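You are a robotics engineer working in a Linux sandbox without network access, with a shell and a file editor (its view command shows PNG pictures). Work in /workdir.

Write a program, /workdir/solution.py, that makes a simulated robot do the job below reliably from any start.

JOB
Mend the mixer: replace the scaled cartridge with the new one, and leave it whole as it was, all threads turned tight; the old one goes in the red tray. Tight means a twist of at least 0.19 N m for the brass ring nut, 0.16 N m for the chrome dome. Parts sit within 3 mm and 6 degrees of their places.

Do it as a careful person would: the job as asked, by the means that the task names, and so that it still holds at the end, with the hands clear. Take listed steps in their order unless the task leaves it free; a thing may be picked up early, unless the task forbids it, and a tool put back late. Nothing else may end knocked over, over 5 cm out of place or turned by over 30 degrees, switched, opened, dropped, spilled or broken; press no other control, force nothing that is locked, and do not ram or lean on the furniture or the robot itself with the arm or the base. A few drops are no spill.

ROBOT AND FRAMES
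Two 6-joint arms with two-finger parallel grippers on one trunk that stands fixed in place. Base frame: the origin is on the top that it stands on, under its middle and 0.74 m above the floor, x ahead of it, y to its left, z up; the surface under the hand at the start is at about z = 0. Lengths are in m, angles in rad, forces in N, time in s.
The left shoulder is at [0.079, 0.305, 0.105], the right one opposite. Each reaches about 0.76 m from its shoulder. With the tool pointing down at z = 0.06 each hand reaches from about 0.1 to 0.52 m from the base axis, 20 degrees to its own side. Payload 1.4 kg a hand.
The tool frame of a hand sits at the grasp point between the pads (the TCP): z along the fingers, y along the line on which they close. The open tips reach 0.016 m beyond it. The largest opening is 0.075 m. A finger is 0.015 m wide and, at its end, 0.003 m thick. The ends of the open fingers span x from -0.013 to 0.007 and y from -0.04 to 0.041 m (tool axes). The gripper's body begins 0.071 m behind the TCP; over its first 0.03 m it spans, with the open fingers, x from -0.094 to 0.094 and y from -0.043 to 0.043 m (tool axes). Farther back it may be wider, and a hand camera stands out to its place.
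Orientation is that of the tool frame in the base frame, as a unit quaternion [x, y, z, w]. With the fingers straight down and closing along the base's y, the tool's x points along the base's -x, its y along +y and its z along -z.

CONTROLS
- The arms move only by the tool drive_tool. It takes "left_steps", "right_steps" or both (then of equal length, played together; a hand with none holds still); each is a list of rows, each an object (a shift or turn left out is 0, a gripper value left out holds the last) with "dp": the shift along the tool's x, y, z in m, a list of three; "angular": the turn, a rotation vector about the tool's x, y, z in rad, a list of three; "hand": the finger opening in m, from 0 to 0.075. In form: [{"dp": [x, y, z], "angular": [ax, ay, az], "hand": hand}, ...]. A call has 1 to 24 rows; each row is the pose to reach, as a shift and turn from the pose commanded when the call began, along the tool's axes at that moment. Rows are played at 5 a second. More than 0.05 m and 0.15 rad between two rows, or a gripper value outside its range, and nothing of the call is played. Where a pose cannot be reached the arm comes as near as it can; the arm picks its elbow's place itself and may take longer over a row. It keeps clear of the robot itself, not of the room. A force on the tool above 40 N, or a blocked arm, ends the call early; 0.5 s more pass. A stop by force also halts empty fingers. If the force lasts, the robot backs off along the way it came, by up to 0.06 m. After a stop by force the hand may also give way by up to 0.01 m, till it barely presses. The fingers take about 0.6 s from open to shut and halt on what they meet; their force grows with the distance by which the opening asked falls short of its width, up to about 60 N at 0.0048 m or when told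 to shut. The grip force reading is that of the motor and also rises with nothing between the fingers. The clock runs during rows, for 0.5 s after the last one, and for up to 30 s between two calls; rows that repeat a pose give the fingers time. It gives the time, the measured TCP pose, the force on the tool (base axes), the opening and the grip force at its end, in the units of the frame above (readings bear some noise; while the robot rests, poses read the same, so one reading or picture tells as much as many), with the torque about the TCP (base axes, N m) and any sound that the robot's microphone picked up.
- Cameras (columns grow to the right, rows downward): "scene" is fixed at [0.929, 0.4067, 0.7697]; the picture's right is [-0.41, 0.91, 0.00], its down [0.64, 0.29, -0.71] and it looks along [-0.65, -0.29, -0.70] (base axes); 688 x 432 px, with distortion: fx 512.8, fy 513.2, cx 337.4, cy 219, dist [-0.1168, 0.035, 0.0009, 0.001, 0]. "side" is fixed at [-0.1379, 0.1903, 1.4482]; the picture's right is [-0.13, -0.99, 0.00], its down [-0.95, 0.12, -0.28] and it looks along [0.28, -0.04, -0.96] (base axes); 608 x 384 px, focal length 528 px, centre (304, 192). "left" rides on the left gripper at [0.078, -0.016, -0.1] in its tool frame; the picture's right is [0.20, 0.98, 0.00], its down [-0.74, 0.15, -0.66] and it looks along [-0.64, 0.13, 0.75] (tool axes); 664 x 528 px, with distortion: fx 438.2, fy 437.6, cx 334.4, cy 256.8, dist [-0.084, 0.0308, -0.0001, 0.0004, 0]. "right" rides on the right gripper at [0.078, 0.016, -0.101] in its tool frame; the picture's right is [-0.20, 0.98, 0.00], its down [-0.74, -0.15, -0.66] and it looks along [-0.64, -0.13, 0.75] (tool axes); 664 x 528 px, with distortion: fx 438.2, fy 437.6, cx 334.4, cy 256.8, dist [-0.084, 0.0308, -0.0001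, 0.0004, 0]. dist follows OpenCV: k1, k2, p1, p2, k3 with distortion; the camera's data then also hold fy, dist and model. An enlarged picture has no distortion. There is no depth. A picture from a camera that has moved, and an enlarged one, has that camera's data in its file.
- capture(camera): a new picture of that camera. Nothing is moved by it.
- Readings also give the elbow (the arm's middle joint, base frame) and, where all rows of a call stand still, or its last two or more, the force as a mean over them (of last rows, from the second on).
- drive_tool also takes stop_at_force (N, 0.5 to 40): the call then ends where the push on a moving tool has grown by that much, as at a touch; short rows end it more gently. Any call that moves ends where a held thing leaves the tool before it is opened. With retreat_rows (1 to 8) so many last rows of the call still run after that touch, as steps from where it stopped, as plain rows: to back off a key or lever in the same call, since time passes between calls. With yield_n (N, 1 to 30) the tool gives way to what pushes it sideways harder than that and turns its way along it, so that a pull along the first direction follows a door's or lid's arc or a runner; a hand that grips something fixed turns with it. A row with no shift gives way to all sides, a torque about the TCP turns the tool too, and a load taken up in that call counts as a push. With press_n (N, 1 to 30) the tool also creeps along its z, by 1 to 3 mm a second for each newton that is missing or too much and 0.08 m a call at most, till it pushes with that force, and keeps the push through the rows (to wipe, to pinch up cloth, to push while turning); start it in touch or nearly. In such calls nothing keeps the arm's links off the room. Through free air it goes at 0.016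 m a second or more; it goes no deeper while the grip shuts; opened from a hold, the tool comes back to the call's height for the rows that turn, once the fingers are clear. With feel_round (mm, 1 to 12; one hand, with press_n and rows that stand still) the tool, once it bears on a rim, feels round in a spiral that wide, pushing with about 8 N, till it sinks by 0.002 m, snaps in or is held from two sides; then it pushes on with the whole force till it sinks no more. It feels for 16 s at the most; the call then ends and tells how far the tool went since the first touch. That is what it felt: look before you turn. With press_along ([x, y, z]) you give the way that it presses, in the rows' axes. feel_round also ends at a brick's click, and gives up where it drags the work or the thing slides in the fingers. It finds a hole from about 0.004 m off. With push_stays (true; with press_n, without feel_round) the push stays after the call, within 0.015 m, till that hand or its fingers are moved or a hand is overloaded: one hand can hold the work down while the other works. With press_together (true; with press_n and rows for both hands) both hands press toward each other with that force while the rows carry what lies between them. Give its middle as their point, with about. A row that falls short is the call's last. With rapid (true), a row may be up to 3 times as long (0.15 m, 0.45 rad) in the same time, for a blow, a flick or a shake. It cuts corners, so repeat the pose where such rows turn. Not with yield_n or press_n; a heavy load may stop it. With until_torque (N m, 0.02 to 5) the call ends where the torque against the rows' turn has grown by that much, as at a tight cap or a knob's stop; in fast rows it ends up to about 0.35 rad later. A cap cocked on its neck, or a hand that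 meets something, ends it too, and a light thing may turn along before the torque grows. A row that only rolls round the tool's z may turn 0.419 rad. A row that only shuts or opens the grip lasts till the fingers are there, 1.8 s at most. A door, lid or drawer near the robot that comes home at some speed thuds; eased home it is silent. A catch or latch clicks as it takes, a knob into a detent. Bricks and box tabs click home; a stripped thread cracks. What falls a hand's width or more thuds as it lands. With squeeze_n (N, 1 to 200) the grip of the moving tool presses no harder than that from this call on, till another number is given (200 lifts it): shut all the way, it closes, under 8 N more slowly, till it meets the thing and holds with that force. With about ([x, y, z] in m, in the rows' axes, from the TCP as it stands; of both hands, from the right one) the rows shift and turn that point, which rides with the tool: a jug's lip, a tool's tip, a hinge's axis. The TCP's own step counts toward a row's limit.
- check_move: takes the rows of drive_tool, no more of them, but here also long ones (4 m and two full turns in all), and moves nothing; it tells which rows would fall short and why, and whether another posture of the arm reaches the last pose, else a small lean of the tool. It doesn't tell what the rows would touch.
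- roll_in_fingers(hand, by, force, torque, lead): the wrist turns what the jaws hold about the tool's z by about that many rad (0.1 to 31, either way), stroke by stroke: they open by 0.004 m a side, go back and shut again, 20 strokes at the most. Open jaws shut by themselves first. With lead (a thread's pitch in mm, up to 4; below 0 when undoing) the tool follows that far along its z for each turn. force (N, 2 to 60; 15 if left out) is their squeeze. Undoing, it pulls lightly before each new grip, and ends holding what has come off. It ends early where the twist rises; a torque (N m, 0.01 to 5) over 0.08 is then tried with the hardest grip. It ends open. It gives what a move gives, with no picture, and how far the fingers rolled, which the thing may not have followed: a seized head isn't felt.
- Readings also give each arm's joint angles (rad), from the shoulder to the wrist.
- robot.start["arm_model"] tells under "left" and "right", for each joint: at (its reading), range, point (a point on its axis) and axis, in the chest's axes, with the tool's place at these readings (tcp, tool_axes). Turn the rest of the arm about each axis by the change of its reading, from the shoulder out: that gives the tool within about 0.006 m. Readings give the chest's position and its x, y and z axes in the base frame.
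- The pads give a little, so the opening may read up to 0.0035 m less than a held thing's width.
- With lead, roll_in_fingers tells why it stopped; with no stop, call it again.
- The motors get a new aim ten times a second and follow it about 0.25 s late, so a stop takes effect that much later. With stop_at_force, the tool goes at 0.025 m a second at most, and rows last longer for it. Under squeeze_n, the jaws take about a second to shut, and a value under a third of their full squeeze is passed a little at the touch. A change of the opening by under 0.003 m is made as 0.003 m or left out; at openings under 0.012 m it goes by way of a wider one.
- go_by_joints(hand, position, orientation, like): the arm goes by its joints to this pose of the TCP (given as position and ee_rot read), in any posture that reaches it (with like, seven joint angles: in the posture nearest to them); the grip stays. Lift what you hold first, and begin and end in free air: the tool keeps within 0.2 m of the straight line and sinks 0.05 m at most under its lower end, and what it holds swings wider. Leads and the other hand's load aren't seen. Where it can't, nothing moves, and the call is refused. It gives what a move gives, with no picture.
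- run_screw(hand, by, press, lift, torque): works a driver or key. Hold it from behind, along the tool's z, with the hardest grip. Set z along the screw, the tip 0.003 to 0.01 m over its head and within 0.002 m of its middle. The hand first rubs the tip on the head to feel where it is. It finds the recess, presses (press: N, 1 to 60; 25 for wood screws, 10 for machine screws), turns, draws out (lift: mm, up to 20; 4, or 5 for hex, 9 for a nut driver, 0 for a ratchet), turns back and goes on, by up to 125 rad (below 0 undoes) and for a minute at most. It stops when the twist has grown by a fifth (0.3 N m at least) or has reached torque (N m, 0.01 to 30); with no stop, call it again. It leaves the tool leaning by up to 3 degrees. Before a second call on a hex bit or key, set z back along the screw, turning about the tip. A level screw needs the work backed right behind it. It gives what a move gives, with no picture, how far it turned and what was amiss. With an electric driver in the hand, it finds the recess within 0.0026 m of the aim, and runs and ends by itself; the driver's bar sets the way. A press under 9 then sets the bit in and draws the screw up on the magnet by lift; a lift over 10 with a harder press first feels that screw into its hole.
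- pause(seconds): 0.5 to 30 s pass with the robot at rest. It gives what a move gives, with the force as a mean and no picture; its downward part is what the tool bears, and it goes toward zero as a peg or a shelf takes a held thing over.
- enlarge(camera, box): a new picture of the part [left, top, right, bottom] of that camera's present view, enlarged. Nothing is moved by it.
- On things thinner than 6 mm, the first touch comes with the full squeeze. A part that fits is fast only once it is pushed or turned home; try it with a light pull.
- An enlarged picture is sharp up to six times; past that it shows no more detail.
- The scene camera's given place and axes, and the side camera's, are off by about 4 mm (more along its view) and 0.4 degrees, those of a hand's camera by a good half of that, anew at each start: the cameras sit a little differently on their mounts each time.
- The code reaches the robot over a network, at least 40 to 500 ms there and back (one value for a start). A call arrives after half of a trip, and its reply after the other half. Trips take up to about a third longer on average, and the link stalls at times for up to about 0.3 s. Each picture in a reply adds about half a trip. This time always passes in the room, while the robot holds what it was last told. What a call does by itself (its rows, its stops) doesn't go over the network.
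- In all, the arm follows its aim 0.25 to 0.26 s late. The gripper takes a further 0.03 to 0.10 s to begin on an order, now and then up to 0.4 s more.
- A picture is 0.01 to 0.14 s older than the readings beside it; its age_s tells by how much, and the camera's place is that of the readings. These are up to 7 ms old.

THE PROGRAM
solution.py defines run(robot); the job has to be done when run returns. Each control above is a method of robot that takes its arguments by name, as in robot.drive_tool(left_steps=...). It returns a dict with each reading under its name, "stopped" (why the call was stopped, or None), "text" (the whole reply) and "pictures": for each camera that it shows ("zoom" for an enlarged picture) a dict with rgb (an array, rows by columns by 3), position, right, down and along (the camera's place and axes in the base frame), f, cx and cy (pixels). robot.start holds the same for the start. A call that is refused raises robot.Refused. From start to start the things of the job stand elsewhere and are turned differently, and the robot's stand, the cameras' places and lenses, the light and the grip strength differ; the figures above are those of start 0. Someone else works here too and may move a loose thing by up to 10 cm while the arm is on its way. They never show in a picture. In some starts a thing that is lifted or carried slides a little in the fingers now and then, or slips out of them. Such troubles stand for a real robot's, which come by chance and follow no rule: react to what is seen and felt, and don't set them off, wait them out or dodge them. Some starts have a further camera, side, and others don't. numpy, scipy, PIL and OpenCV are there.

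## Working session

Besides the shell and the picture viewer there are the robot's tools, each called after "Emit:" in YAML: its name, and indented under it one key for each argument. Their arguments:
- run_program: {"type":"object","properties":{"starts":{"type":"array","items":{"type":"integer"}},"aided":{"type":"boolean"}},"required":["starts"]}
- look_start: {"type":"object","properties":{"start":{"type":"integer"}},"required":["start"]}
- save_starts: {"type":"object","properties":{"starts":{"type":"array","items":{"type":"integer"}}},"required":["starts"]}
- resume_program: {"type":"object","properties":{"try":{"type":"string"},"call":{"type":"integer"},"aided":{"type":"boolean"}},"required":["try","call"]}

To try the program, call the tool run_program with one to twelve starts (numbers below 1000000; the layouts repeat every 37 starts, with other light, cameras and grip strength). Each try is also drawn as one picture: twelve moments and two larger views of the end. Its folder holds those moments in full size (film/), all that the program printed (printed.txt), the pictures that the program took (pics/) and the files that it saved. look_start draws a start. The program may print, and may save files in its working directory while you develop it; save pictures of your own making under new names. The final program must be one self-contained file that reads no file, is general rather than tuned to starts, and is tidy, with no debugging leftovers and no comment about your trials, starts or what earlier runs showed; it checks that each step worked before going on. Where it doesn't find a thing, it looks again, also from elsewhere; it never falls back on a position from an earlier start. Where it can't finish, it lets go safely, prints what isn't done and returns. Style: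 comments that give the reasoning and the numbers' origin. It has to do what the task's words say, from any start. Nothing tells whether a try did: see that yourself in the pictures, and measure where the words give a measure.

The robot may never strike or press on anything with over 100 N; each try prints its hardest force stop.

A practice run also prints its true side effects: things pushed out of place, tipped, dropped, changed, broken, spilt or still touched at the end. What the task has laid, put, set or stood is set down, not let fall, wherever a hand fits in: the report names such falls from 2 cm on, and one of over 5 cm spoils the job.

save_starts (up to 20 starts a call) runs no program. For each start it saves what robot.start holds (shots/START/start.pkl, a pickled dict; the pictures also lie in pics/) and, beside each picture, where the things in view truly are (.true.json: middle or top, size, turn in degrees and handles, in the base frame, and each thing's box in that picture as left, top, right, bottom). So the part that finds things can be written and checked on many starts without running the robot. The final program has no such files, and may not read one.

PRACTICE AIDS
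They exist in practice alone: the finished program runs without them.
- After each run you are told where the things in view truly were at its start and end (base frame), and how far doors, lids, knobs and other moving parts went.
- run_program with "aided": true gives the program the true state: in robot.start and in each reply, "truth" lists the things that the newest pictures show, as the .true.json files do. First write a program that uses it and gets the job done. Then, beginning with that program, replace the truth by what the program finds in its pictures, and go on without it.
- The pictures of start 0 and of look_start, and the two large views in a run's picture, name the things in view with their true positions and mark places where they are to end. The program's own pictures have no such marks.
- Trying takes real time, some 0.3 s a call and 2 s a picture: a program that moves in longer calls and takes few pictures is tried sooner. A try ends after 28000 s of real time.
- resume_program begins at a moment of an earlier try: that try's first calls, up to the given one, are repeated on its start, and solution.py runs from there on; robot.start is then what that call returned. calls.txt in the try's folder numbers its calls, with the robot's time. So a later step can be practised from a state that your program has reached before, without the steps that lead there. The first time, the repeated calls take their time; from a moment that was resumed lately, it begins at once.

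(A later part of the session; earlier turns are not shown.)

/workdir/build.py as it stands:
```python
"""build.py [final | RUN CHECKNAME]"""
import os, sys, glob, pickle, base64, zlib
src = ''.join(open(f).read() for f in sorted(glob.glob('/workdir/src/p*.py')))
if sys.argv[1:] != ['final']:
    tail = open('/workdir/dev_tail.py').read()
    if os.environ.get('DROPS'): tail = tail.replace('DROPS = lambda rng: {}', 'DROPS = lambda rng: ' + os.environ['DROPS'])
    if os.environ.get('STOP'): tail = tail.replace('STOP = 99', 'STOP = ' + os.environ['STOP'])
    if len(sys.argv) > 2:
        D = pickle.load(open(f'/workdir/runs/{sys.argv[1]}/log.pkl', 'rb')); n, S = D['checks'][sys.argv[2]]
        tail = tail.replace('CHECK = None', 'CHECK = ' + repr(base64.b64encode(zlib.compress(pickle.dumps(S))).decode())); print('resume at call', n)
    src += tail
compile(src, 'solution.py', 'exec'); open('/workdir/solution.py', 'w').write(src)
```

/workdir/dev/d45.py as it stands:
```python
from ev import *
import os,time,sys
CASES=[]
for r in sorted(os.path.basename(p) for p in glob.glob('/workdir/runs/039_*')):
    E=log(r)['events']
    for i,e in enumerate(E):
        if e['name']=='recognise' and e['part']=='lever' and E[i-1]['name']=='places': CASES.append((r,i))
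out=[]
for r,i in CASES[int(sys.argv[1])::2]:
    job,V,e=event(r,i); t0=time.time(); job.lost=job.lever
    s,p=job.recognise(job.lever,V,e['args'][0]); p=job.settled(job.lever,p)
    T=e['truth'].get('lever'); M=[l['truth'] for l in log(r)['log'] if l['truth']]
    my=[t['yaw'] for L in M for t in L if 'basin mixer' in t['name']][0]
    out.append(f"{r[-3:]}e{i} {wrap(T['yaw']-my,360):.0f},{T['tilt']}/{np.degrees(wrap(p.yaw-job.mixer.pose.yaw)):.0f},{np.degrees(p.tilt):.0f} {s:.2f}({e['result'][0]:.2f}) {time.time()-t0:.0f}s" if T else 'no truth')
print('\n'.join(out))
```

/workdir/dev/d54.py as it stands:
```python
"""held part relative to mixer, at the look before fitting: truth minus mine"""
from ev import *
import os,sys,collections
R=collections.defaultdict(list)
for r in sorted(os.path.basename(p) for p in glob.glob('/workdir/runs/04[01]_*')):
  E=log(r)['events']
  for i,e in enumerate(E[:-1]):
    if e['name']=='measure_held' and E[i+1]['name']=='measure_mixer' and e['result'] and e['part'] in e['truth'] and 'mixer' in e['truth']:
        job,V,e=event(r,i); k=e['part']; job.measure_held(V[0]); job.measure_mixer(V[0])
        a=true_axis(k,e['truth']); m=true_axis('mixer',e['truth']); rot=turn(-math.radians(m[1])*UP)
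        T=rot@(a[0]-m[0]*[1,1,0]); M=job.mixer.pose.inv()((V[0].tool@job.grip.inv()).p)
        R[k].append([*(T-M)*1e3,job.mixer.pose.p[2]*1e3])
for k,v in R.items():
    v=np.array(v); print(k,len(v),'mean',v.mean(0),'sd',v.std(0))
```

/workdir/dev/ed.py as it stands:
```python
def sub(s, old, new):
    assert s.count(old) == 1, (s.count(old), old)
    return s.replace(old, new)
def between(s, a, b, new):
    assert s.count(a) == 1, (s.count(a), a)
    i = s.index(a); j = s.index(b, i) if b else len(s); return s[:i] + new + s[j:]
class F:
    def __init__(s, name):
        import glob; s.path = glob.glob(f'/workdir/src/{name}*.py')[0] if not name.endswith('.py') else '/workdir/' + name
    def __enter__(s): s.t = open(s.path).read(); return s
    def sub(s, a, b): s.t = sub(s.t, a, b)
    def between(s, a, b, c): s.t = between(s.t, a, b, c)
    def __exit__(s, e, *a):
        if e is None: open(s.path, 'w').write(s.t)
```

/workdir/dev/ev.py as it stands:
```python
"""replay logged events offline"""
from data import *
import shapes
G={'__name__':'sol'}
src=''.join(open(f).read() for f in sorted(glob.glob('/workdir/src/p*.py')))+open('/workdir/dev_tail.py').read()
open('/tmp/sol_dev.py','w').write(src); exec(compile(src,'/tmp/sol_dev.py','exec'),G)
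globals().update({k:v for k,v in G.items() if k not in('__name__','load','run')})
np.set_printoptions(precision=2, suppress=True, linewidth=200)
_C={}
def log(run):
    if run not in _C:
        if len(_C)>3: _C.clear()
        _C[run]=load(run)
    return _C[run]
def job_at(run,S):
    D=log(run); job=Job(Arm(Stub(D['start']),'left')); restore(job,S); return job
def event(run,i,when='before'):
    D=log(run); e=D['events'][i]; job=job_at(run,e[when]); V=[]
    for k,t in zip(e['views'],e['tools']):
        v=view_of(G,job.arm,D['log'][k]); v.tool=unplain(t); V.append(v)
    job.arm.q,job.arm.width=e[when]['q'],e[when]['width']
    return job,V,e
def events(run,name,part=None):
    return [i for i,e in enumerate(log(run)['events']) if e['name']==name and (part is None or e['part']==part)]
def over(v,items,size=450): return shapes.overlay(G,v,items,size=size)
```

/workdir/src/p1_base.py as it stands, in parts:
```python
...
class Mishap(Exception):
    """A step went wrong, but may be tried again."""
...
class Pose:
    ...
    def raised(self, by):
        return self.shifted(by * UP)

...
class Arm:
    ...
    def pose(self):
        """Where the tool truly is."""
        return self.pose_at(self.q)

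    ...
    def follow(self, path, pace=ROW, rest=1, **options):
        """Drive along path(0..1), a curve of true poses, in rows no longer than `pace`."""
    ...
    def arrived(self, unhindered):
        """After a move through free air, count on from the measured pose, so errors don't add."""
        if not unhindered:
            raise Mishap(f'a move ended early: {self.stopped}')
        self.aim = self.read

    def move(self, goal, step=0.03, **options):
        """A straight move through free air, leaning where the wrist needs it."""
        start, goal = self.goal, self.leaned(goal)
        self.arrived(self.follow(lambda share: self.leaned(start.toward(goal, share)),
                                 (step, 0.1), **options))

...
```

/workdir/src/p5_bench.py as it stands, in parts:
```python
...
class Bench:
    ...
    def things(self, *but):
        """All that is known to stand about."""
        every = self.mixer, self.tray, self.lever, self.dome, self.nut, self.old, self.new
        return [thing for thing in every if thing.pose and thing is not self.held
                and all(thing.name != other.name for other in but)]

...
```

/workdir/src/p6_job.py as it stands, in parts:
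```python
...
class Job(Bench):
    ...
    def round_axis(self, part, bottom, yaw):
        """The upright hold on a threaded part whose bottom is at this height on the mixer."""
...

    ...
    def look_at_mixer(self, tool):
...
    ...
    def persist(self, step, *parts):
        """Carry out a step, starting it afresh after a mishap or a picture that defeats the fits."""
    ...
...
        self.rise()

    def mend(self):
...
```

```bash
            choices.append(self.handle_holds(part))
        best, least = None, 0.0
        for tools in choices:
            if least < 0.5 and (tool := best_of(tools, merit)) and merit(tool) > least:
                best, least = tool, 2 * merit(tool)
        return best

    def attitude(self):
        """How the held part is best set down: as near upright as the hand can follow it.

        From 0.16 rad off it settles by itself; the squat lever does so from 0.9 rad.
        """
        grip, hand = self.grip, self.arm.hand(self.arm.width)
        bulk = hand.corners[hand.corners[:, 2] < -45 * MM]
        axis = grip.R[:, 0] if is_endwise(grip) else grip.R[:, 1]
        tilts = (0.3, 0.6, 0.75) if self.held is self.lever else (math.pi / 2, math.pi / 2 + 0.1)
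        for tilt in (0, 0.08, 0.16, *tilts, math.pi):
            pose = min((self.held.rested(turn(way * tilt * axis)) for way in (1, -1)),
                       key=lambda pose: (pose @ grip).R[2, 2])
            if (pose @ grip)(bulk)[:, 2].min() > 7 * MM:
                break
        return pose

    def turns_at(self, spot):
        """Poses for the held part at a spot, those first that are easiest on the wrist."""
        attitude = self.attitude()
        poses = [standing(spot, yaw) @ attitude for yaw in CIRCLE]
        return sorted(poses, key=lambda pose: -self.arm.room(pose @ self.grip))

    def spots(self, avoid=()):
        """Free places on the board; first those with room, near the mixer and at an easy reach."""
        length, width = np.array(BOARD_SIZE) / 2 - 40 * MM
        cells = self.board.pose(grid(np.linspace(-length, length, 19), np.linspace(-width, width, 7),
                                     [BOARD_TOP]))
        taken = np.vstack([*[thing.pose(thing.shape.probes) for thing in self.things()], *avoid])
        room = np.linalg.norm((cells[:, None] - taken)[..., :2], axis=2).min(1)
        cost = [0.5 * gap(cell, self.mixer.pose.p) + abs(gap(cell, self.foot) - 0.27) for cell in cells]
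        order = np.argsort(cost - 3 * np.minimum(room, 0.08))
        return cells[order][room[order] > 45 * MM]

    def parking(self, avoid):
        """A free pose on the board for the held part, from which it can be taken on with ease."""
        part = self.held

        def merit(pose):
            there = copy.copy(part)
            there.pose = pose
            room = self.room_for(part, pose) / (45 * MM)
            if room < 0.4 or (now := self.access(pose @ self.grip, part)) <= 0:
                return 0.0
            later = islice(self.useful_holds(there), 1 if there.upright else 4)
            return min(room, now, max([0.05, *[self.access(tool, there) for tool in later]]))

        pose = best_of((pose for spot in self.spots(avoid) for pose in self.turns_at(spot)[:14]), merit)
        if pose is None:
            raise GiveUp(f'there is no free place for the {part.name}')
        return pose

    # ------------------------------------------------------------------------ picking and placing

    def close_on(self, part, width, squeeze=FULL):
        """Shut the fingers; the pads give a little, so the opening may read up to 3.5 mm low."""
        if abs(self.arm.fingers(0, squeeze) - width) >= 4 * MM:
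            raise Mishap(f'the fingers missed the {part.name}')
        self.held_width = self.arm.width

    def take(self, part, grip):
        """Note a part as held.  The pads have centred it, and turned its axis into their plane."""
        pose = grip.inv()
        if not is_endwise(grip):
            axis, pad = pose.R[:, 2], pose(grip(PAD) * UP)
            pose = pose.turned(math.asin(axis[1]) * unit(np.cross([0, 1, 0], axis)), pad)
            pose = pose.shifted([0, -pad[1], 0])
        self.held, self.grip, self.lost = part, pose.inv(), None
        if part in self.mounted:
            self.mounted.remove(part)

    def mount(self, part):
        """Note a part as being on the mixer."""
        self.mounted.append(part)
        part.pose, self.lost = self.seat(part), None

    def holding(self):
        """Whether the part is still between the fingers, which shut on when it slips out."""
        return self.held is not None and self.arm.width > self.held_width - 5 * MM

    def check_holding(self):
        if not self.holding():
            raise Mishap(f'the {self.held.name} slipped out of the fingers')

    def look_at_held(self):
        """Take a picture, and measure in it how the part lies in the fingers."""
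        self.check_holding()
        view = self.arm.look()
        if not self.measure_held(view):
            raise Mishap(f'the {self.held.name} is not in the fingers as it should be')
        return view

    def let_go(self):
        part, arm = self.held, self.arm
        part.pose = arm.pose @ self.grip.inv()
        arm.ease()
        self.held = None
        arm.fingers(part.opening(self.grip))

    def pick(self, part, tool):
        """Grip a loose part and lift it; False if it is not where it was taken to be."""
        arm, grip = self.arm, part.pose.inv() @ tool
        self.failed.append(tool)
        self.rise()
        arm.fingers(part.opening(grip))
        self.travel(tool.raised(HOVER))
        if not self.measure(part, arm.look()):
            return False
        tool = part.pose @ grip
        arm.move(tool.raised(25 * MM))
        if arm.press(arm.leaned(tool), 5 * MM, 5 * MM) > 4.5 * MM:
            arm.ease()      # a finger has come down on something
            return False
        arm.settle(tool, 1 * MM)
        try:
            self.close_on(part, part.width_at(grip))
        except Mishap:
            arm.fingers(part.opening(grip))
            return False
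        grip = part.pose.inv() @ arm.pose
        if part.threaded and self.is_on_top(part.pose.p) and not self.comes_free():
            self.mount(part)
            raise Mishap(f'the {part.name} is caught on its thread')
        self.take(part, grip)
        self.failed.clear()
        arm.move(arm.pose.raised(HOVER), step=0.015)
        return True

    def set_down(self, pose, free=8 * MM):
        """Lower the held part, feeling for the surface from `free` above it on, and let go."""
        arm, part, tool = self.arm, self.held, pose @ self.grip
        arm.move(tool.raised(free), step=0.015)
        arm.press(tool.raised(-2 * MM), 3 * MM)
        self.check_holding()
        self.let_go()
        part.pose = pose
        if pose.tilt < 0.8:     # it rights itself
            part.pose = standing([*part.middle[:2], part.heights[0]], pose.yaw)
        if is_endwise(self.grip):
            arm.move(arm.pose @ Pose([0, 0, -0.035]), step=0.01)    # one finger is under it
        arm.move(arm.pose.raised(HOVER), step=0.015)

    def park(self):
        """Set the held part down on a place on the board that a last look shows to be free."""
        part, taken = self.held, []
        self.rise()
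        self.check_holding()
        if part is self.lever and needs_dragging(self.grip) and self.drag_upright():
            return
        for _ in range(8):
            pose = self.parking(taken)
            spot = np.array([*pose(part.centre)[:2], BOARD_TOP])
            if self.is_allowed(pose @ self.grip):
                self.travel((pose @ self.grip).raised(HOVER))
                self.check_holding()
                view = self.arm.look()
                known = self.measure_held(view)
                clear = known and self.is_clear(view, spot)
                if clear or not known or len(taken) > 2:
                    # Unless all is as expected, the surface is felt for all the way down.
                    self.set_down(pose, 8 * MM if clear else HOVER)
                    return
            taken.append(spot)
        raise GiveUp('the board is too crowded')

    def drag(self, end):
        """The lever's pose and the tool's, as it is righted on its way to this pose on the board.

        The hand leans till the handle hangs 0.45 rad past the vertical, and stands it on its tip.
        As the hand then sinks and backs away, the tip trails and turns the cap between the pads.
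        """
        way, pad = np.sign(self.grip.R[1, 1]), self.grip(PAD)
        lean = np.clip(slant(self.grip) - 1.2, 0.35, 1.35)

        def path(share):
            pose = end @ self.lever.rested(turn([0, (1 - share) * (slant(self.grip) - lean), 0]))
            over = end(pad + [0.085 * (1 - share) ** 2, 0, 0])      # it backs away by a handle's length
            pose = pose.shifted((over - pose(pad)) * [1, 1, 0])
            yaw = end.yaw + (way < 0) * math.pi
            return pose, hold(pose(pad), yaw, way * (lean + share * (0.35 - lean)))

        return path

    def drag_upright(self):
        """Right the held lever on a free stretch of the board; False if there is none."""
        arm, lever = self.arm, self.lever

        def merit(end):
            on_board = self.board.covers(end([[0.14, 0, 0]]), -10 * MM)[0]
            if not on_board or arm.room(self.drag(end)(0)[1]) < 0.1:
                return 0.0
            poses, tools = zip(*map(self.drag(end), np.linspace(0, 1, 5)))
            room = min(self.room_for(lever, pose) for pose in poses) / (45 * MM)
            if room <= 0.4:
                return 0.0
            return min(room, self.access(tools[0], lever), self.access(tools[-1], lever),
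                       *[self.leeway(tool, lever.width, self.things()) for tool in tools])

        end = best_of((standing(spot, yaw) for spot in self.spots() for yaw in CIRCLE), merit)
        if end is None:
            return False
        self.travel(self.drag(end)(0)[1].raised(HOVER))
        self.look_at_held()
        path = self.drag(end)
        arm.move(path(0)[1].raised(8 * MM), step=0.015)
        arm.push(path(0)[1], rest=1)
        self.close_on(lever, lever.width, 15)       # enough to carry it, yet it can turn
        arm.arrived(arm.follow(lambda share: path(share)[1], (0.006, 0.05)))
        self.grip = end.inv() @ path(1)[1]
        self.set_down(end, 0.0)
        return True

    def inspect(self, part, yaws, side=None):
        """An enlarged picture of an upright cartridge, with the hand turned to one of these yaws.

        If a side is given, the camera looks past it, along the tangent.  None if there is no room.
        """
        arm = self.arm
        for yaw in sorted(yaws, key=lambda yaw: abs(wrap(yaw - arm.bearing(part.pose.p)))):
            tool = arm.leaned(pointing_down(part.pose.p + 0.02 * heading(yaw) + 0.115 * UP, yaw))
            if side is not None:
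                beside = ((tool @ arm.mount).p - part.pose.p) @ heading(side)
                tool = tool.shifted((17.5 * MM - beside) * heading(side))
            if self.access(tool, part, OPEN) > 0:
                self.travel(tool)
                return arm.look(part.pose(45 * MM * UP), 40 * MM)
        return None

    def read_key(self, part):
        """Find how a standing cartridge is turned; False if it is no longer where it was.

        The rib is square to the stem, and seen side-on it widens the outline from 17.5 to 19.5 mm.
        If too few sides can be seen, the cartridge stays unkeyed and will be set down elsewhere.
        """
        self.rise()
        self.arm.fingers(OPEN)
        view = self.inspect(part, CIRCLE)
        if view is None:
            return True
        if not self.measure(part, view):
            return False
        self.measure_stem(part, view)
        bearing, possible = self.arm.bearing(part.pose.p), []
        for side in sorted(part.pose.yaw + QUARTERS, key=lambda side: -abs(math.sin(side - bearing))):
            view = self.inspect(part, [side - math.pi / 2, side + math.pi / 2], side)
            if view is None:
                possible.append(side)
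                continue
            if not self.measure(part, view):
                return False
            self.measure_stem(part, view)
            if flank(view, part.pose.p, side) > 18.5:
                possible = [side]
                break
        if len(possible) == 1:
            # The rib is a quarter turn from the cartridge's +x.
            quarters = round(wrap(possible[0] - part.pose.yaw) / (math.pi / 2)) - 1
            part.pose, part.keyed = part.pose.turned(quarters * math.pi / 2 * UP), True
        return True

    def pick_up(self, part):
        """Get a loose part into the hand from wherever it is, with the most useful grip there is."""
        for pose in self.sightings(part):
            part.pose = pose
            if not part.keyed and part.upright and self.rests(part) and not self.read_key(part):
                continue
            tool = self.best_hold(part)
            if tool and self.pick(part, tool):
                return
        raise GiveUp(f'the {part.name} is nowhere to be found where the hand can get at it')

    def fetch(self, part):
        """Get a part into the hand with a grip that suits the mixer, setting it down between grips."""
        for _ in range(6):
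            if not self.held:
                self.pick_up(part)
            if part.keyed and self.suits_mixer(part, self.grip):
                return
            self.park()
        raise GiveUp(f'the {part.name} cannot be got into the hand the right way')

    # ------------------------------------------------------------------------ threads

    def round_axis(self, part, bottom, yaw):
        """The upright hold on a threaded part whose bottom is at this height on the mixer."""
        axis = self.mixer.pose.p
        return pointing_down(axis + (bottom + part.tips + TIP) * UP, self.arm.bearing(axis) + yaw)

    def hand_yaw(self):
        """How far the hand is turned, as `round_axis` counts it."""
        x = self.arm.pose.R[:, 0]
        return wrap(math.atan2(-x[1], -x[0]) - self.arm.bearing(self.mixer.pose.p))

    def stroke(self, part, bottom, start, end, **options):
        """Turn the hand about the mixer's axis, following the thread; returns the yaw reached.

        The wrist's own roll would not do, as its axis is some degrees off the thread's.
        """
        def path(share):
            turned = share * (end - start)
            return self.round_axis(part, bottom + LEAD * turned / (2 * math.pi), start + turned)

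        self.arm.follow(path, (0.04, 0.135), **options)
        return self.hand_yaw()

    def regrip(self, part, bottom, yaw):
        """Open the fingers and swing them back round the part."""
        arm, start, goal = self.arm, self.hand_yaw(), self.round_axis(part, bottom, yaw)
        if arm.width < part.width + 10 * MM:
            arm.fingers(part.width + 16 * MM)
        arm.arrived(arm.follow(lambda share: self.round_axis(part, bottom, start + share * (yaw - start)),
                               (0.04, 0.38), rest=2, rapid=True))
        if arm.pose.offset(goal)[0] > 1.5 * MM:
            arm.settle(goal, 1.5 * MM)

    def comes_free(self):
        """Pull lightly: 6 mm of pull moves a free part that far, one still on its thread 1 mm."""
        arm = self.arm
        before, start = arm.pose.p[2], arm.goal
        arm.push(start.raised(6 * MM))
        if arm.pose.p[2] - before > 3 * MM:
            return True
        arm.push(start, rest=1)
        return False

    def unscrew(self, part):
        """Undo a thread half a turn at a time, and end holding the part, once it has come free."""
        arm, seat, turned = self.arm, SEATS[part.kind] * MM, 0.0
        arm.move(self.round_axis(part, seat + 0.03, self.hand_yaw()))
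        arm.move(self.round_axis(part, seat, self.hand_yaw()), step=0.01)
        while turned < TURNS[part.kind] + 3:
            bottom = min(seat + turned * LEAD, RESTS[part.kind] * MM)
            self.regrip(part, bottom, -STROKE)
            self.close_on(part, part.width, RUNNING if turned else FULL)
            reached = self.stroke(part, bottom + 0.5 * MM, -STROKE, STROKE)
            turned += max(reached + STROKE, 0.5) / (2 * math.pi)
            part.pose = self.mixer.pose.raised(RESTS[part.kind] * MM)
            grip = part.pose.inv() @ arm.pose
            if turned > TURNS[part.kind] and self.comes_free():
                arm.fingers(0)
                self.take(part, grip)
                return
        raise Mishap(f'the {part.name} does not come off its thread')

    def twist(self, part, bottom):
        """Turn on in small steps with the hardest grip; returns the most twist that was felt.

        The wrist's own friction is in the reading, so it is first read with open fingers.  It grows
        under load, so the turn goes on to about twice the twist that is asked for.
        """
        arm, yaw, most = self.arm, 0.5, 0.0
        self.regrip(part, bottom, yaw + 0.3)
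        self.stroke(part, bottom, yaw + 0.3, yaw, rest=2)
        idle = arm.torque[2]
        self.close_on(part, part.width)
        for _ in range(28):
            yaw -= 0.025
            arm.push(self.round_axis(part, bottom - 0.5 * MM, yaw), rest=1)
            most = max(most, arm.torque[2] - idle)
            if most > TIGHT[part.kind] + 0.17:
                break
        arm.ease()
        return most

    def screw_on(self, part):
        """Run a part that rests on its thread's start down, and tighten it.

        The hand leads the thread by 1 mm, a push of 3 N, so that it takes.  A stop on torque may be
        mere friction, so each is tried by `twist`; a thread that is tight too soon is crossed.
        """
        arm, seat, turned = self.arm, SEATS[part.kind] * MM, 0.0
        arm.move(self.round_axis(part, RESTS[part.kind] * MM, self.hand_yaw()), step=0.005)
        while turned < TURNS[part.kind] + 3:
            bottom = max(RESTS[part.kind] * MM - turned * LEAD, seat)
            self.regrip(part, bottom, STROKE)
            self.close_on(part, part.width, RUNNING)
            reached = self.stroke(part, bottom - 1 * MM, STROKE, -STROKE, until_torque=0.22)
            turned += max(STROKE - reached, 0.5) / (2 * math.pi)
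            if arm.stopped and self.twist(part, bottom) > TIGHT[part.kind] + 0.08:
                if turned < TURNS[part.kind] - 0.75:
                    raise Mishap(f'the {part.name} is tight before it is home')
                arm.fingers(part.width + 16 * MM)
                return
        raise Mishap(f'the {part.name} does not get tight')

    # ------------------------------------------------------------------------ taking apart

    def vantage(self, tool):
        """A pose above and a little beside this one, from which the most of the mixer's top shows."""
        view = View(self.arm.robot.start['pictures'][self.arm.side], self.arm)
        top, pose = Shape(lathe((23, 110), (23, 118))), self.mixer.pose
        if self.mounted:
            top, pose = assembly(self.mounted[-1].kind), self.mounted[-1].pose

        def shown(candidate):
            view.tool = candidate
            return len(expected_edges(view, top, pose, self.load(candidate), 3)[0])

        shifts = [reach * heading(yaw) for reach in (0.015, 0.035) for yaw in CIRCLE[::3]]
        return max((self.aloft(tool.shifted(shift)) for shift in shifts), key=shown)

    def look_at_mixer(self, tool):
        """Measure the mixer and the held part from near this pose; find the mixer if it has moved."""
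        for seed in range(3):
            before = self.mixer.pose
            self.travel(self.vantage(tool))
            if self.measure_mixer(self.look_at_held() if self.held else self.arm.look()):
                return
            self.rise()
            self.find_mixer(self.look_over(before.p, 0.18, 4, seed))
            tool = self.mixer.pose @ before.inv() @ tool
        raise Mishap('the mixer is not to be seen clearly')

    def pull_off(self, part, grip):
        """Grip a push-fitted part and draw it straight up."""
        arm, tool = self.arm, part.pose @ grip
        arm.move(tool.raised(0.03))
        arm.settle(tool, 1 * MM)
        self.close_on(part, part.width)
        self.take(part, part.pose.inv() @ arm.pose)
        rise = self.entry(part, self.grip).p[2] - arm.goal.p[2]
        arm.arrived(arm.push(arm.goal.raised(rise), 4 * MM))

    def take_off(self, part):
        """Get a part off the mixer and into the hand."""
        arm, tool = self.arm, self.best_hold(part)
        if tool is None:
            raise GiveUp('the mixer stands where the hand cannot work on it')
        grip = part.pose.inv() @ tool
        self.rise()
        arm.fingers(part.opening(grip))
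        self.look_at_mixer(tool)
        arm.move(self.aloft(part.pose @ grip))
        if part.threaded:
            self.unscrew(part)
            arm.move(arm.pose.raised(self.entry(part, self.grip).p[2] - arm.pose.p[2]), step=0.008)
        else:
            self.pull_off(part, grip)
        self.check_holding()

    def discard(self):
        """Set the held cartridge down in the middle of the tray, which may have been moved."""
        part, moved = self.held, True
        for seed in range(4):
            poses = self.turns_at(self.tray.pose.p + TRAY_FLOOR * UP)
            pose = best_of(poses, lambda pose: self.access(pose @ self.grip, part))
            if pose is None:
                raise GiveUp('the tray is out of reach')
            self.travel((pose @ self.grip).raised(HOVER))
            if self.tray_stayed(self.look_at_held()) or not moved:
                self.set_down(pose)
                self.check_tray(part)
                return
            self.rise()
            before = self.tray.pose.p
            self.find_tray(self.look_over(before, 0.16, 3, seed))
            moved = gap(before, self.tray.pose.p) > 10 * MM
        raise Mishap('the tray is never where it was seen')

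    def check_tray(self, part):
        """See that a part that was put in the tray has stayed in it, upright or not."""
        if not self.measure(part, self.arm.look()):
            self.lost = part
            part.pose, self.lost = next(self.sightings(part), part.pose), None
        if np.any(np.abs(self.tray.pose.inv()(part.middle)[:2]) > np.array(TRAY_SIZE) / 2 - 15 * MM):
            raise Mishap(f'the {part.name} is not in the tray')

    def remove(self, part):
        """Take a part off, or up from where it fell, and put it in the tray or aside."""
        if part in self.mounted:
            self.take_off(part)
        else:
            self.pick_up(part)
        if part is self.old:
            self.discard()
        else:
            self.park()

    # ------------------------------------------------------------------------ putting together

    def slide_on(self, part):
        """Lower the held part onto the mixer, as far as it goes with a light push."""
        arm = self.arm
        self.look_at_mixer(self.entry(part, self.grip))
        seat = self.home(part, self.grip)
        arm.move(self.entry(part, self.grip).raised(4 * MM), step=0.015)
        arm.settle(self.entry(part, self.grip), 1 * MM)
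        # Each try runs from 4 mm above where the part can catch to 2 mm past where it rests.  The
        # cartridge is aimed at 95 mm only: that is 11 mm past where its rib can catch.
        top = CATCHES[part.kind] + 4
        bottom = 95.0 if part is self.new else RESTS[part.kind] - 2
        twists = [] if part.threaded else [0.06, -0.06]
        tries = [(x, y, 0) for x, y in FEELING] + [(0, 0, yaw) for yaw in twists]
        while tries:
            x, y, yaw = tries.pop(0)
            tool = seat.turned(yaw * UP).shifted([x * MM, y * MM, 0]) @ self.grip
            arm.settle(tool.raised((top - SEATS[part.kind]) * MM))
            short = arm.press(arm.goal.raised((bottom - top) * MM), 6 * MM)
            self.check_holding()
            if short < 7.5 * MM:
                return
            if part is self.new and short < 17 * MM and not yaw:
                tries = [(x, y, yaw) for yaw in twists]     # it is in the bore, but its rib has caught
            arm.ease()
        raise Mishap(f'the {part.name} does not go on')

    def press_home(self, part):
        """Press a push fit 13 mm past its seat: 35 N at most, and 9 mm short if it is home."""
        arm = self.arm
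        home = self.home(part, self.grip) @ self.grip
        short = arm.press(arm.goal.raised(home.p[2] - arm.goal.p[2] - 13 * MM), 12 * MM, 2 * MM)
        self.check_holding()
        if part is self.new and short > 12 * MM:
            raise Mishap(f'the {part.name} does not go home')

    def thumb_down(self):
        """Press on the lever's cap with the shut finger tips, which cannot slide as a grip can."""
        arm = self.arm
        arm.move(arm.pose.raised(35 * MM), step=0.015)
        arm.fingers(0)
        cap = self.seat(self.lever)(27.5 * MM * UP)
        tool = arm.leaned(pointing_down(cap + 0.025 * UP, arm.bearing(cap), 0.3))
        tool = tool.shifted(cap - tool([3 * MM, 0, TIP]))
        arm.settle(tool.raised(5 * MM))
        arm.press(arm.goal.raised(-22 * MM), 14 * MM, 2 * MM)
        arm.ease()

    def fit(self, part):
        """Put a part on the mixer and make it fast; one that went on badly first comes off again."""
        arm = self.arm
        if part in self.mounted:
            self.take_off(part)
        self.fetch(part)
        self.slide_on(part)
        if not part.threaded and not arm.snapped:
            self.press_home(part)
        self.let_go()
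        self.mount(part)
        if part.threaded:
            self.screw_on(part)
        if part is self.lever and not arm.snapped:
            self.thumb_down()
            if not arm.snapped:
                raise Mishap('the lever does not snap home')
        arm.move(arm.pose.raised(0.03), step=0.01)

    # ------------------------------------------------------------------------ the whole job

    def recover(self):
        """After a mishap, get the hand empty and clear, so that the next attempt starts afresh."""
        arm, part = self.arm, self.held
        arm.ease()
        if self.holding():
            if self.is_on_top(arm.pose.p):
                rise = max(0.0, self.entry(part, self.grip).p[2] - arm.pose.p[2])
                arm.push(arm.pose.raised(rise), 4 * MM)
            if part is self.new:
                part.keyed = False      # a misread key may be what went wrong
            self.park()
        elif part:
            part.pose, self.held, self.lost = arm.pose @ self.grip.inv(), None, part
            arm.move(arm.pose.raised(0.03), step=0.01)
        else:
            arm.fingers(min(OPEN, arm.width + 20 * MM))
        self.rise()

    def persist(self, step, *parts):
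        """Carry out a step, starting it afresh after a mishap or a picture that defeats the fits."""
        for attempt in range(6):
            self.attempt = attempt
            try:
                if attempt:
                    self.recover()
                step(*parts)
                return
            except GiveUp:
                raise
            except Exception as mishap:
                print(f'Trying again, because {mishap}.')
        raise GiveUp('one step gave trouble time and again')

    def stand_down(self):
        """Leave things safe: what is held is set down, if need be just where the hand is."""
        with suppress(Exception):
            self.recover()
            return
        with suppress(Exception):
            if self.holding():
                self.arm.press(self.arm.goal.raised(-self.lowest(self.arm.pose)), 3 * MM, 5 * MM)
                self.let_go()
            self.rise()

    def look_over_work(self):
        """A last look shows the whole mixer as it should be, and leaves the hand clear of it."""
        self.look_at_mixer(self.arm.pose)
        self.rise()

    def mend(self):
        """Work through the steps; those that are not done stay in the list."""
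        try:
            self.persist(self.survey)
            self.surveyed = True
            while self.steps:
                self.persist(*self.steps[0])
                self.steps.pop(0)
            self.persist(self.look_over_work)
        except GiveUp as reason:
            self.stand_down()
            print(f'The {self.arm.side} arm stopped, because {reason}.')


def run(robot):
    """The left arm does the job; the right one takes over if the left cannot find the things."""
    for side in ('left', 'right'):
        job = Job(Arm(robot, side))
        job.mend()
        if job.surveyed:
            break
    if job.steps:
        print('Not done:', ', '.join(f'{step.__name__} the {part.name}' for step, part in job.steps))
    else:
        print('The mixer is mended.')
E
cat > e67.py <<'E'
from ed import *
with F('p1') as f:
    f.sub("        self.heard = ''\n","        self.snapped = False        # whether a catch was heard to take since the last press began\n")
    f.sub("self.heard += str(reply.get('heard') or '')","self.snapped |= 'snap' in str(reply.get('heard'))")
    f.sub("start, self.heard = self.goal, ''","start, self.snapped = self.goal, False")
    f.sub("or 'snap' in self.heard:","or self.snapped:")
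with F('dev_tail.py') as f:
    f.sub("held_width=getattr(job, 'held_width', 0), done=list(job.done)","held_width=job.held_width, done=[0] * (8 - len(job.steps))")
    f.sub("job.done = list(S['done'])","job.steps = job.steps[len(S['done']):]")
    f.sub("if len(job.done) >= STOP","if 8 - len(job.steps) >= STOP")
    f.t=f.t.replace("len(job.done) > 3","len(job.steps) < 5")
    f.sub("F={arm.force[2]}","F={P.last.get('left_ft_force', [0] * 3)[2]}")
    f.sub("        if CHECK: restore(","        if CHECK: job.survey = lambda: None; restore(")
    f.sub("key_of(job, t): return next","key_of(job, t): return t and next")
E
python e67.py; cd ..; python build.py; cat src/p*.py | awk 'length>104{print NR": "$0}'; grep -n "\.round\b\|still_holding\|is_threaded\|\.heard\|\.done" src/*.py dev_tail.py | grep -v "np.round"; python - <<'E'
import ast,glob,builtins
src=''.join(open(f).read() for f in sorted(glob.glob('/workdir/src/p*.py')))
t=ast.parse(src)
# undefined-name check
import symtable
top=symtable.symtable(src,'s','exec'); G={s.get_name() for s in top.get_symbols() if s.is_assigned() or s.is_imported() or s.is_namespace()}
used=set()
def walk(tb):
    for s in tb.get_symbols():
        if s.is_global() or tb is top:
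            if s.is_referenced(): used.add(s.get_name())
            if s.get_name() not in G and not hasattr(builtins,s.get_name()): print('undefined',s.get_name(),'in',tb.get_name())
        elif tb.get_type()=='function' and s.is_local() and not s.is_referenced() and s.get_name() not in('_','self','.0') and not any(s.get_name() in [x.get_name() for x in c.get_symbols()] for c in tb.get_children()): print('unused local',s.get_name(),'in',tb.get_name())
    for c in tb.get_children(): walk(c)
walk(top); print('unused globals',G-used)
attrs={n.attr for n in ast.walk(t) if isinstance(n,ast.Attribute)}
for c in [n for n in t.body if isinstance(n,ast.ClassDef)]:
    for m in c.body:
        if isinstance(m,ast.FunctionDef) and m.name not in attrs and not m.name.startswith('__'): print('unused method',m.name)
defined={m.name for c in t.body if isinstance(c,ast.ClassDef) for m in c.body if isinstance(m,ast.FunctionDef)}|{n.attr for n in ast.walk(t) if isinstance(n,ast.Attribute) and isinstance(n.ctx,ast.Store)}|{x.id for c in t.body if isinstance(c,ast.ClassDef) for m in c.body if isinstance(m,ast.Assign) for x in ast.walk(m.targets[0]) if isinstance(x,ast.Name)}
print({n.attr for n in ast.walk(t) if isinstance(n,ast.Attribute) and isinstance(n.value,ast.Name) and n.value.id in('self','arm','part','view','lever','job','plan')}-defined)
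E
```

```text
1891:         obstacles = self.things(self.mixer, *self.mounted) if part in self.mounted else self.things(part)
2316:         arm.arrived(arm.follow(lambda share: self.round_axis(part, bottom, start + share * (yaw - start)),
unused local y in box
unused local z in box
unused local angles in lathe
unused local near in hides
unused local opening_mm in hand_shape
unused local end in hand_shape
unused local root in hand_shape
unused local bracket in hand_shape
unused local faces in fit_mount
unused local colour in share
unused local labels in blobs
unused local table in placed
unused local shifts in match
unused local fine in attitudes
unused local colour in share
unused local but in things
unused local stack in look_round
unused local plate in find_mixer
unused local near in places
unused local floor in guesses
unused local across in sharpened
unused local sight in measure
unused local aloft in way_up
unused local yaws in holds
unused local lengthwise in holds
unused local spot in turns_at
unused local attitude in turns_at
unused globals {'run'}
set()
```

```bash
cd /workdir/dev; cat > e68.py <<'E'
from ed import *
with F('p6') as f:
    f.between("    def look_over_work(self):","    def mend(self):","")
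    f.sub("            self.persist(self.look_over_work)\n","")
    f.sub('''                raise Mishap('the lever does not snap home')
        arm.move(arm.pose.raised(0.03), step=0.01)
''','''                raise Mishap('the lever does not snap home')
        arm.move(arm.pose.raised(0.03), step=0.01)
        if part is self.lever:
            # Each part is seen in its place as the next is fitted; the last needs a look of its own.
            self.look_at_mixer(arm.pose)
''')
    f.sub('''        obstacles = self.things(self.mixer, *self.mounted) if part in self.mounted else self.things(part)
''','''        obstacles = self.things(*([self.mixer, *self.mounted] if part in self.mounted else [part]))
''')
    f.sub('''        arm.arrived(arm.follow(lambda share: self.round_axis(part, bottom, start + share * (yaw - start)),
                               (0.04, 0.38), rest=2, rapid=True))
''','''
        def path(share):
            return self.round_axis(part, bottom, start + share * (yaw - start))

        arm.arrived(arm.follow(path, (0.04, 0.38), rest=2, rapid=True))     # rapid rows take 0.45 rad
''')
E
python e68.py; cd ..; python build.py; cd dev; python d54.py; sed -i 's/s,p=job.recognise/s,p=job.recognise/' d45.py; timeout 500 python d45.py 0
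```

```text
new 23 mean [ 0.1   0.99 -1.91  0.04] sd [1.28 0.66 0.57 0.68]
nut 23 mean [1.07 0.05 0.06 2.22] sd [1.18 0.64 1.5  1.15]
dome 23 mean [ 0.14 -0.19 -0.74  2.14] sd [1.21 0.58 1.44 0.98]
lever 24 mean [ 0.76  0.17 -0.09  1.33] sd [1.41 0.69 0.74 0.49]
140e4 -143,0/-56,0 0.63(0.51) 12s
141e4 -121,3/-15,0 0.60(0.68) 13s
142e6 -129,0/-36,0 0.62(0.51) 12s
142e20 -30,0/63,0 0.67(0.72) 11s
142e27 -156,0/-64,0 0.65(0.65) 11s
145e7 -122,0/-33,0 0.64(0.63) 11s
145e12 -82,177/8,177 0.64(0.47) 13s
145e19 90,0/178,0 0.66(0.66) 11s
145e25 138,169/-132,170 0.63(0.63) 12s
146e4 -35,6/50,0 0.74(0.40) 14s
146e11 -35,6/50,0 0.71(0.48) 12s
146e18 -35,6/50,0 0.71(0.38) 13s
146e26 -35,6/50,0 0.68(0.38) 14s
146e31 -35,6/50,0 0.64(0.36) 14s
```

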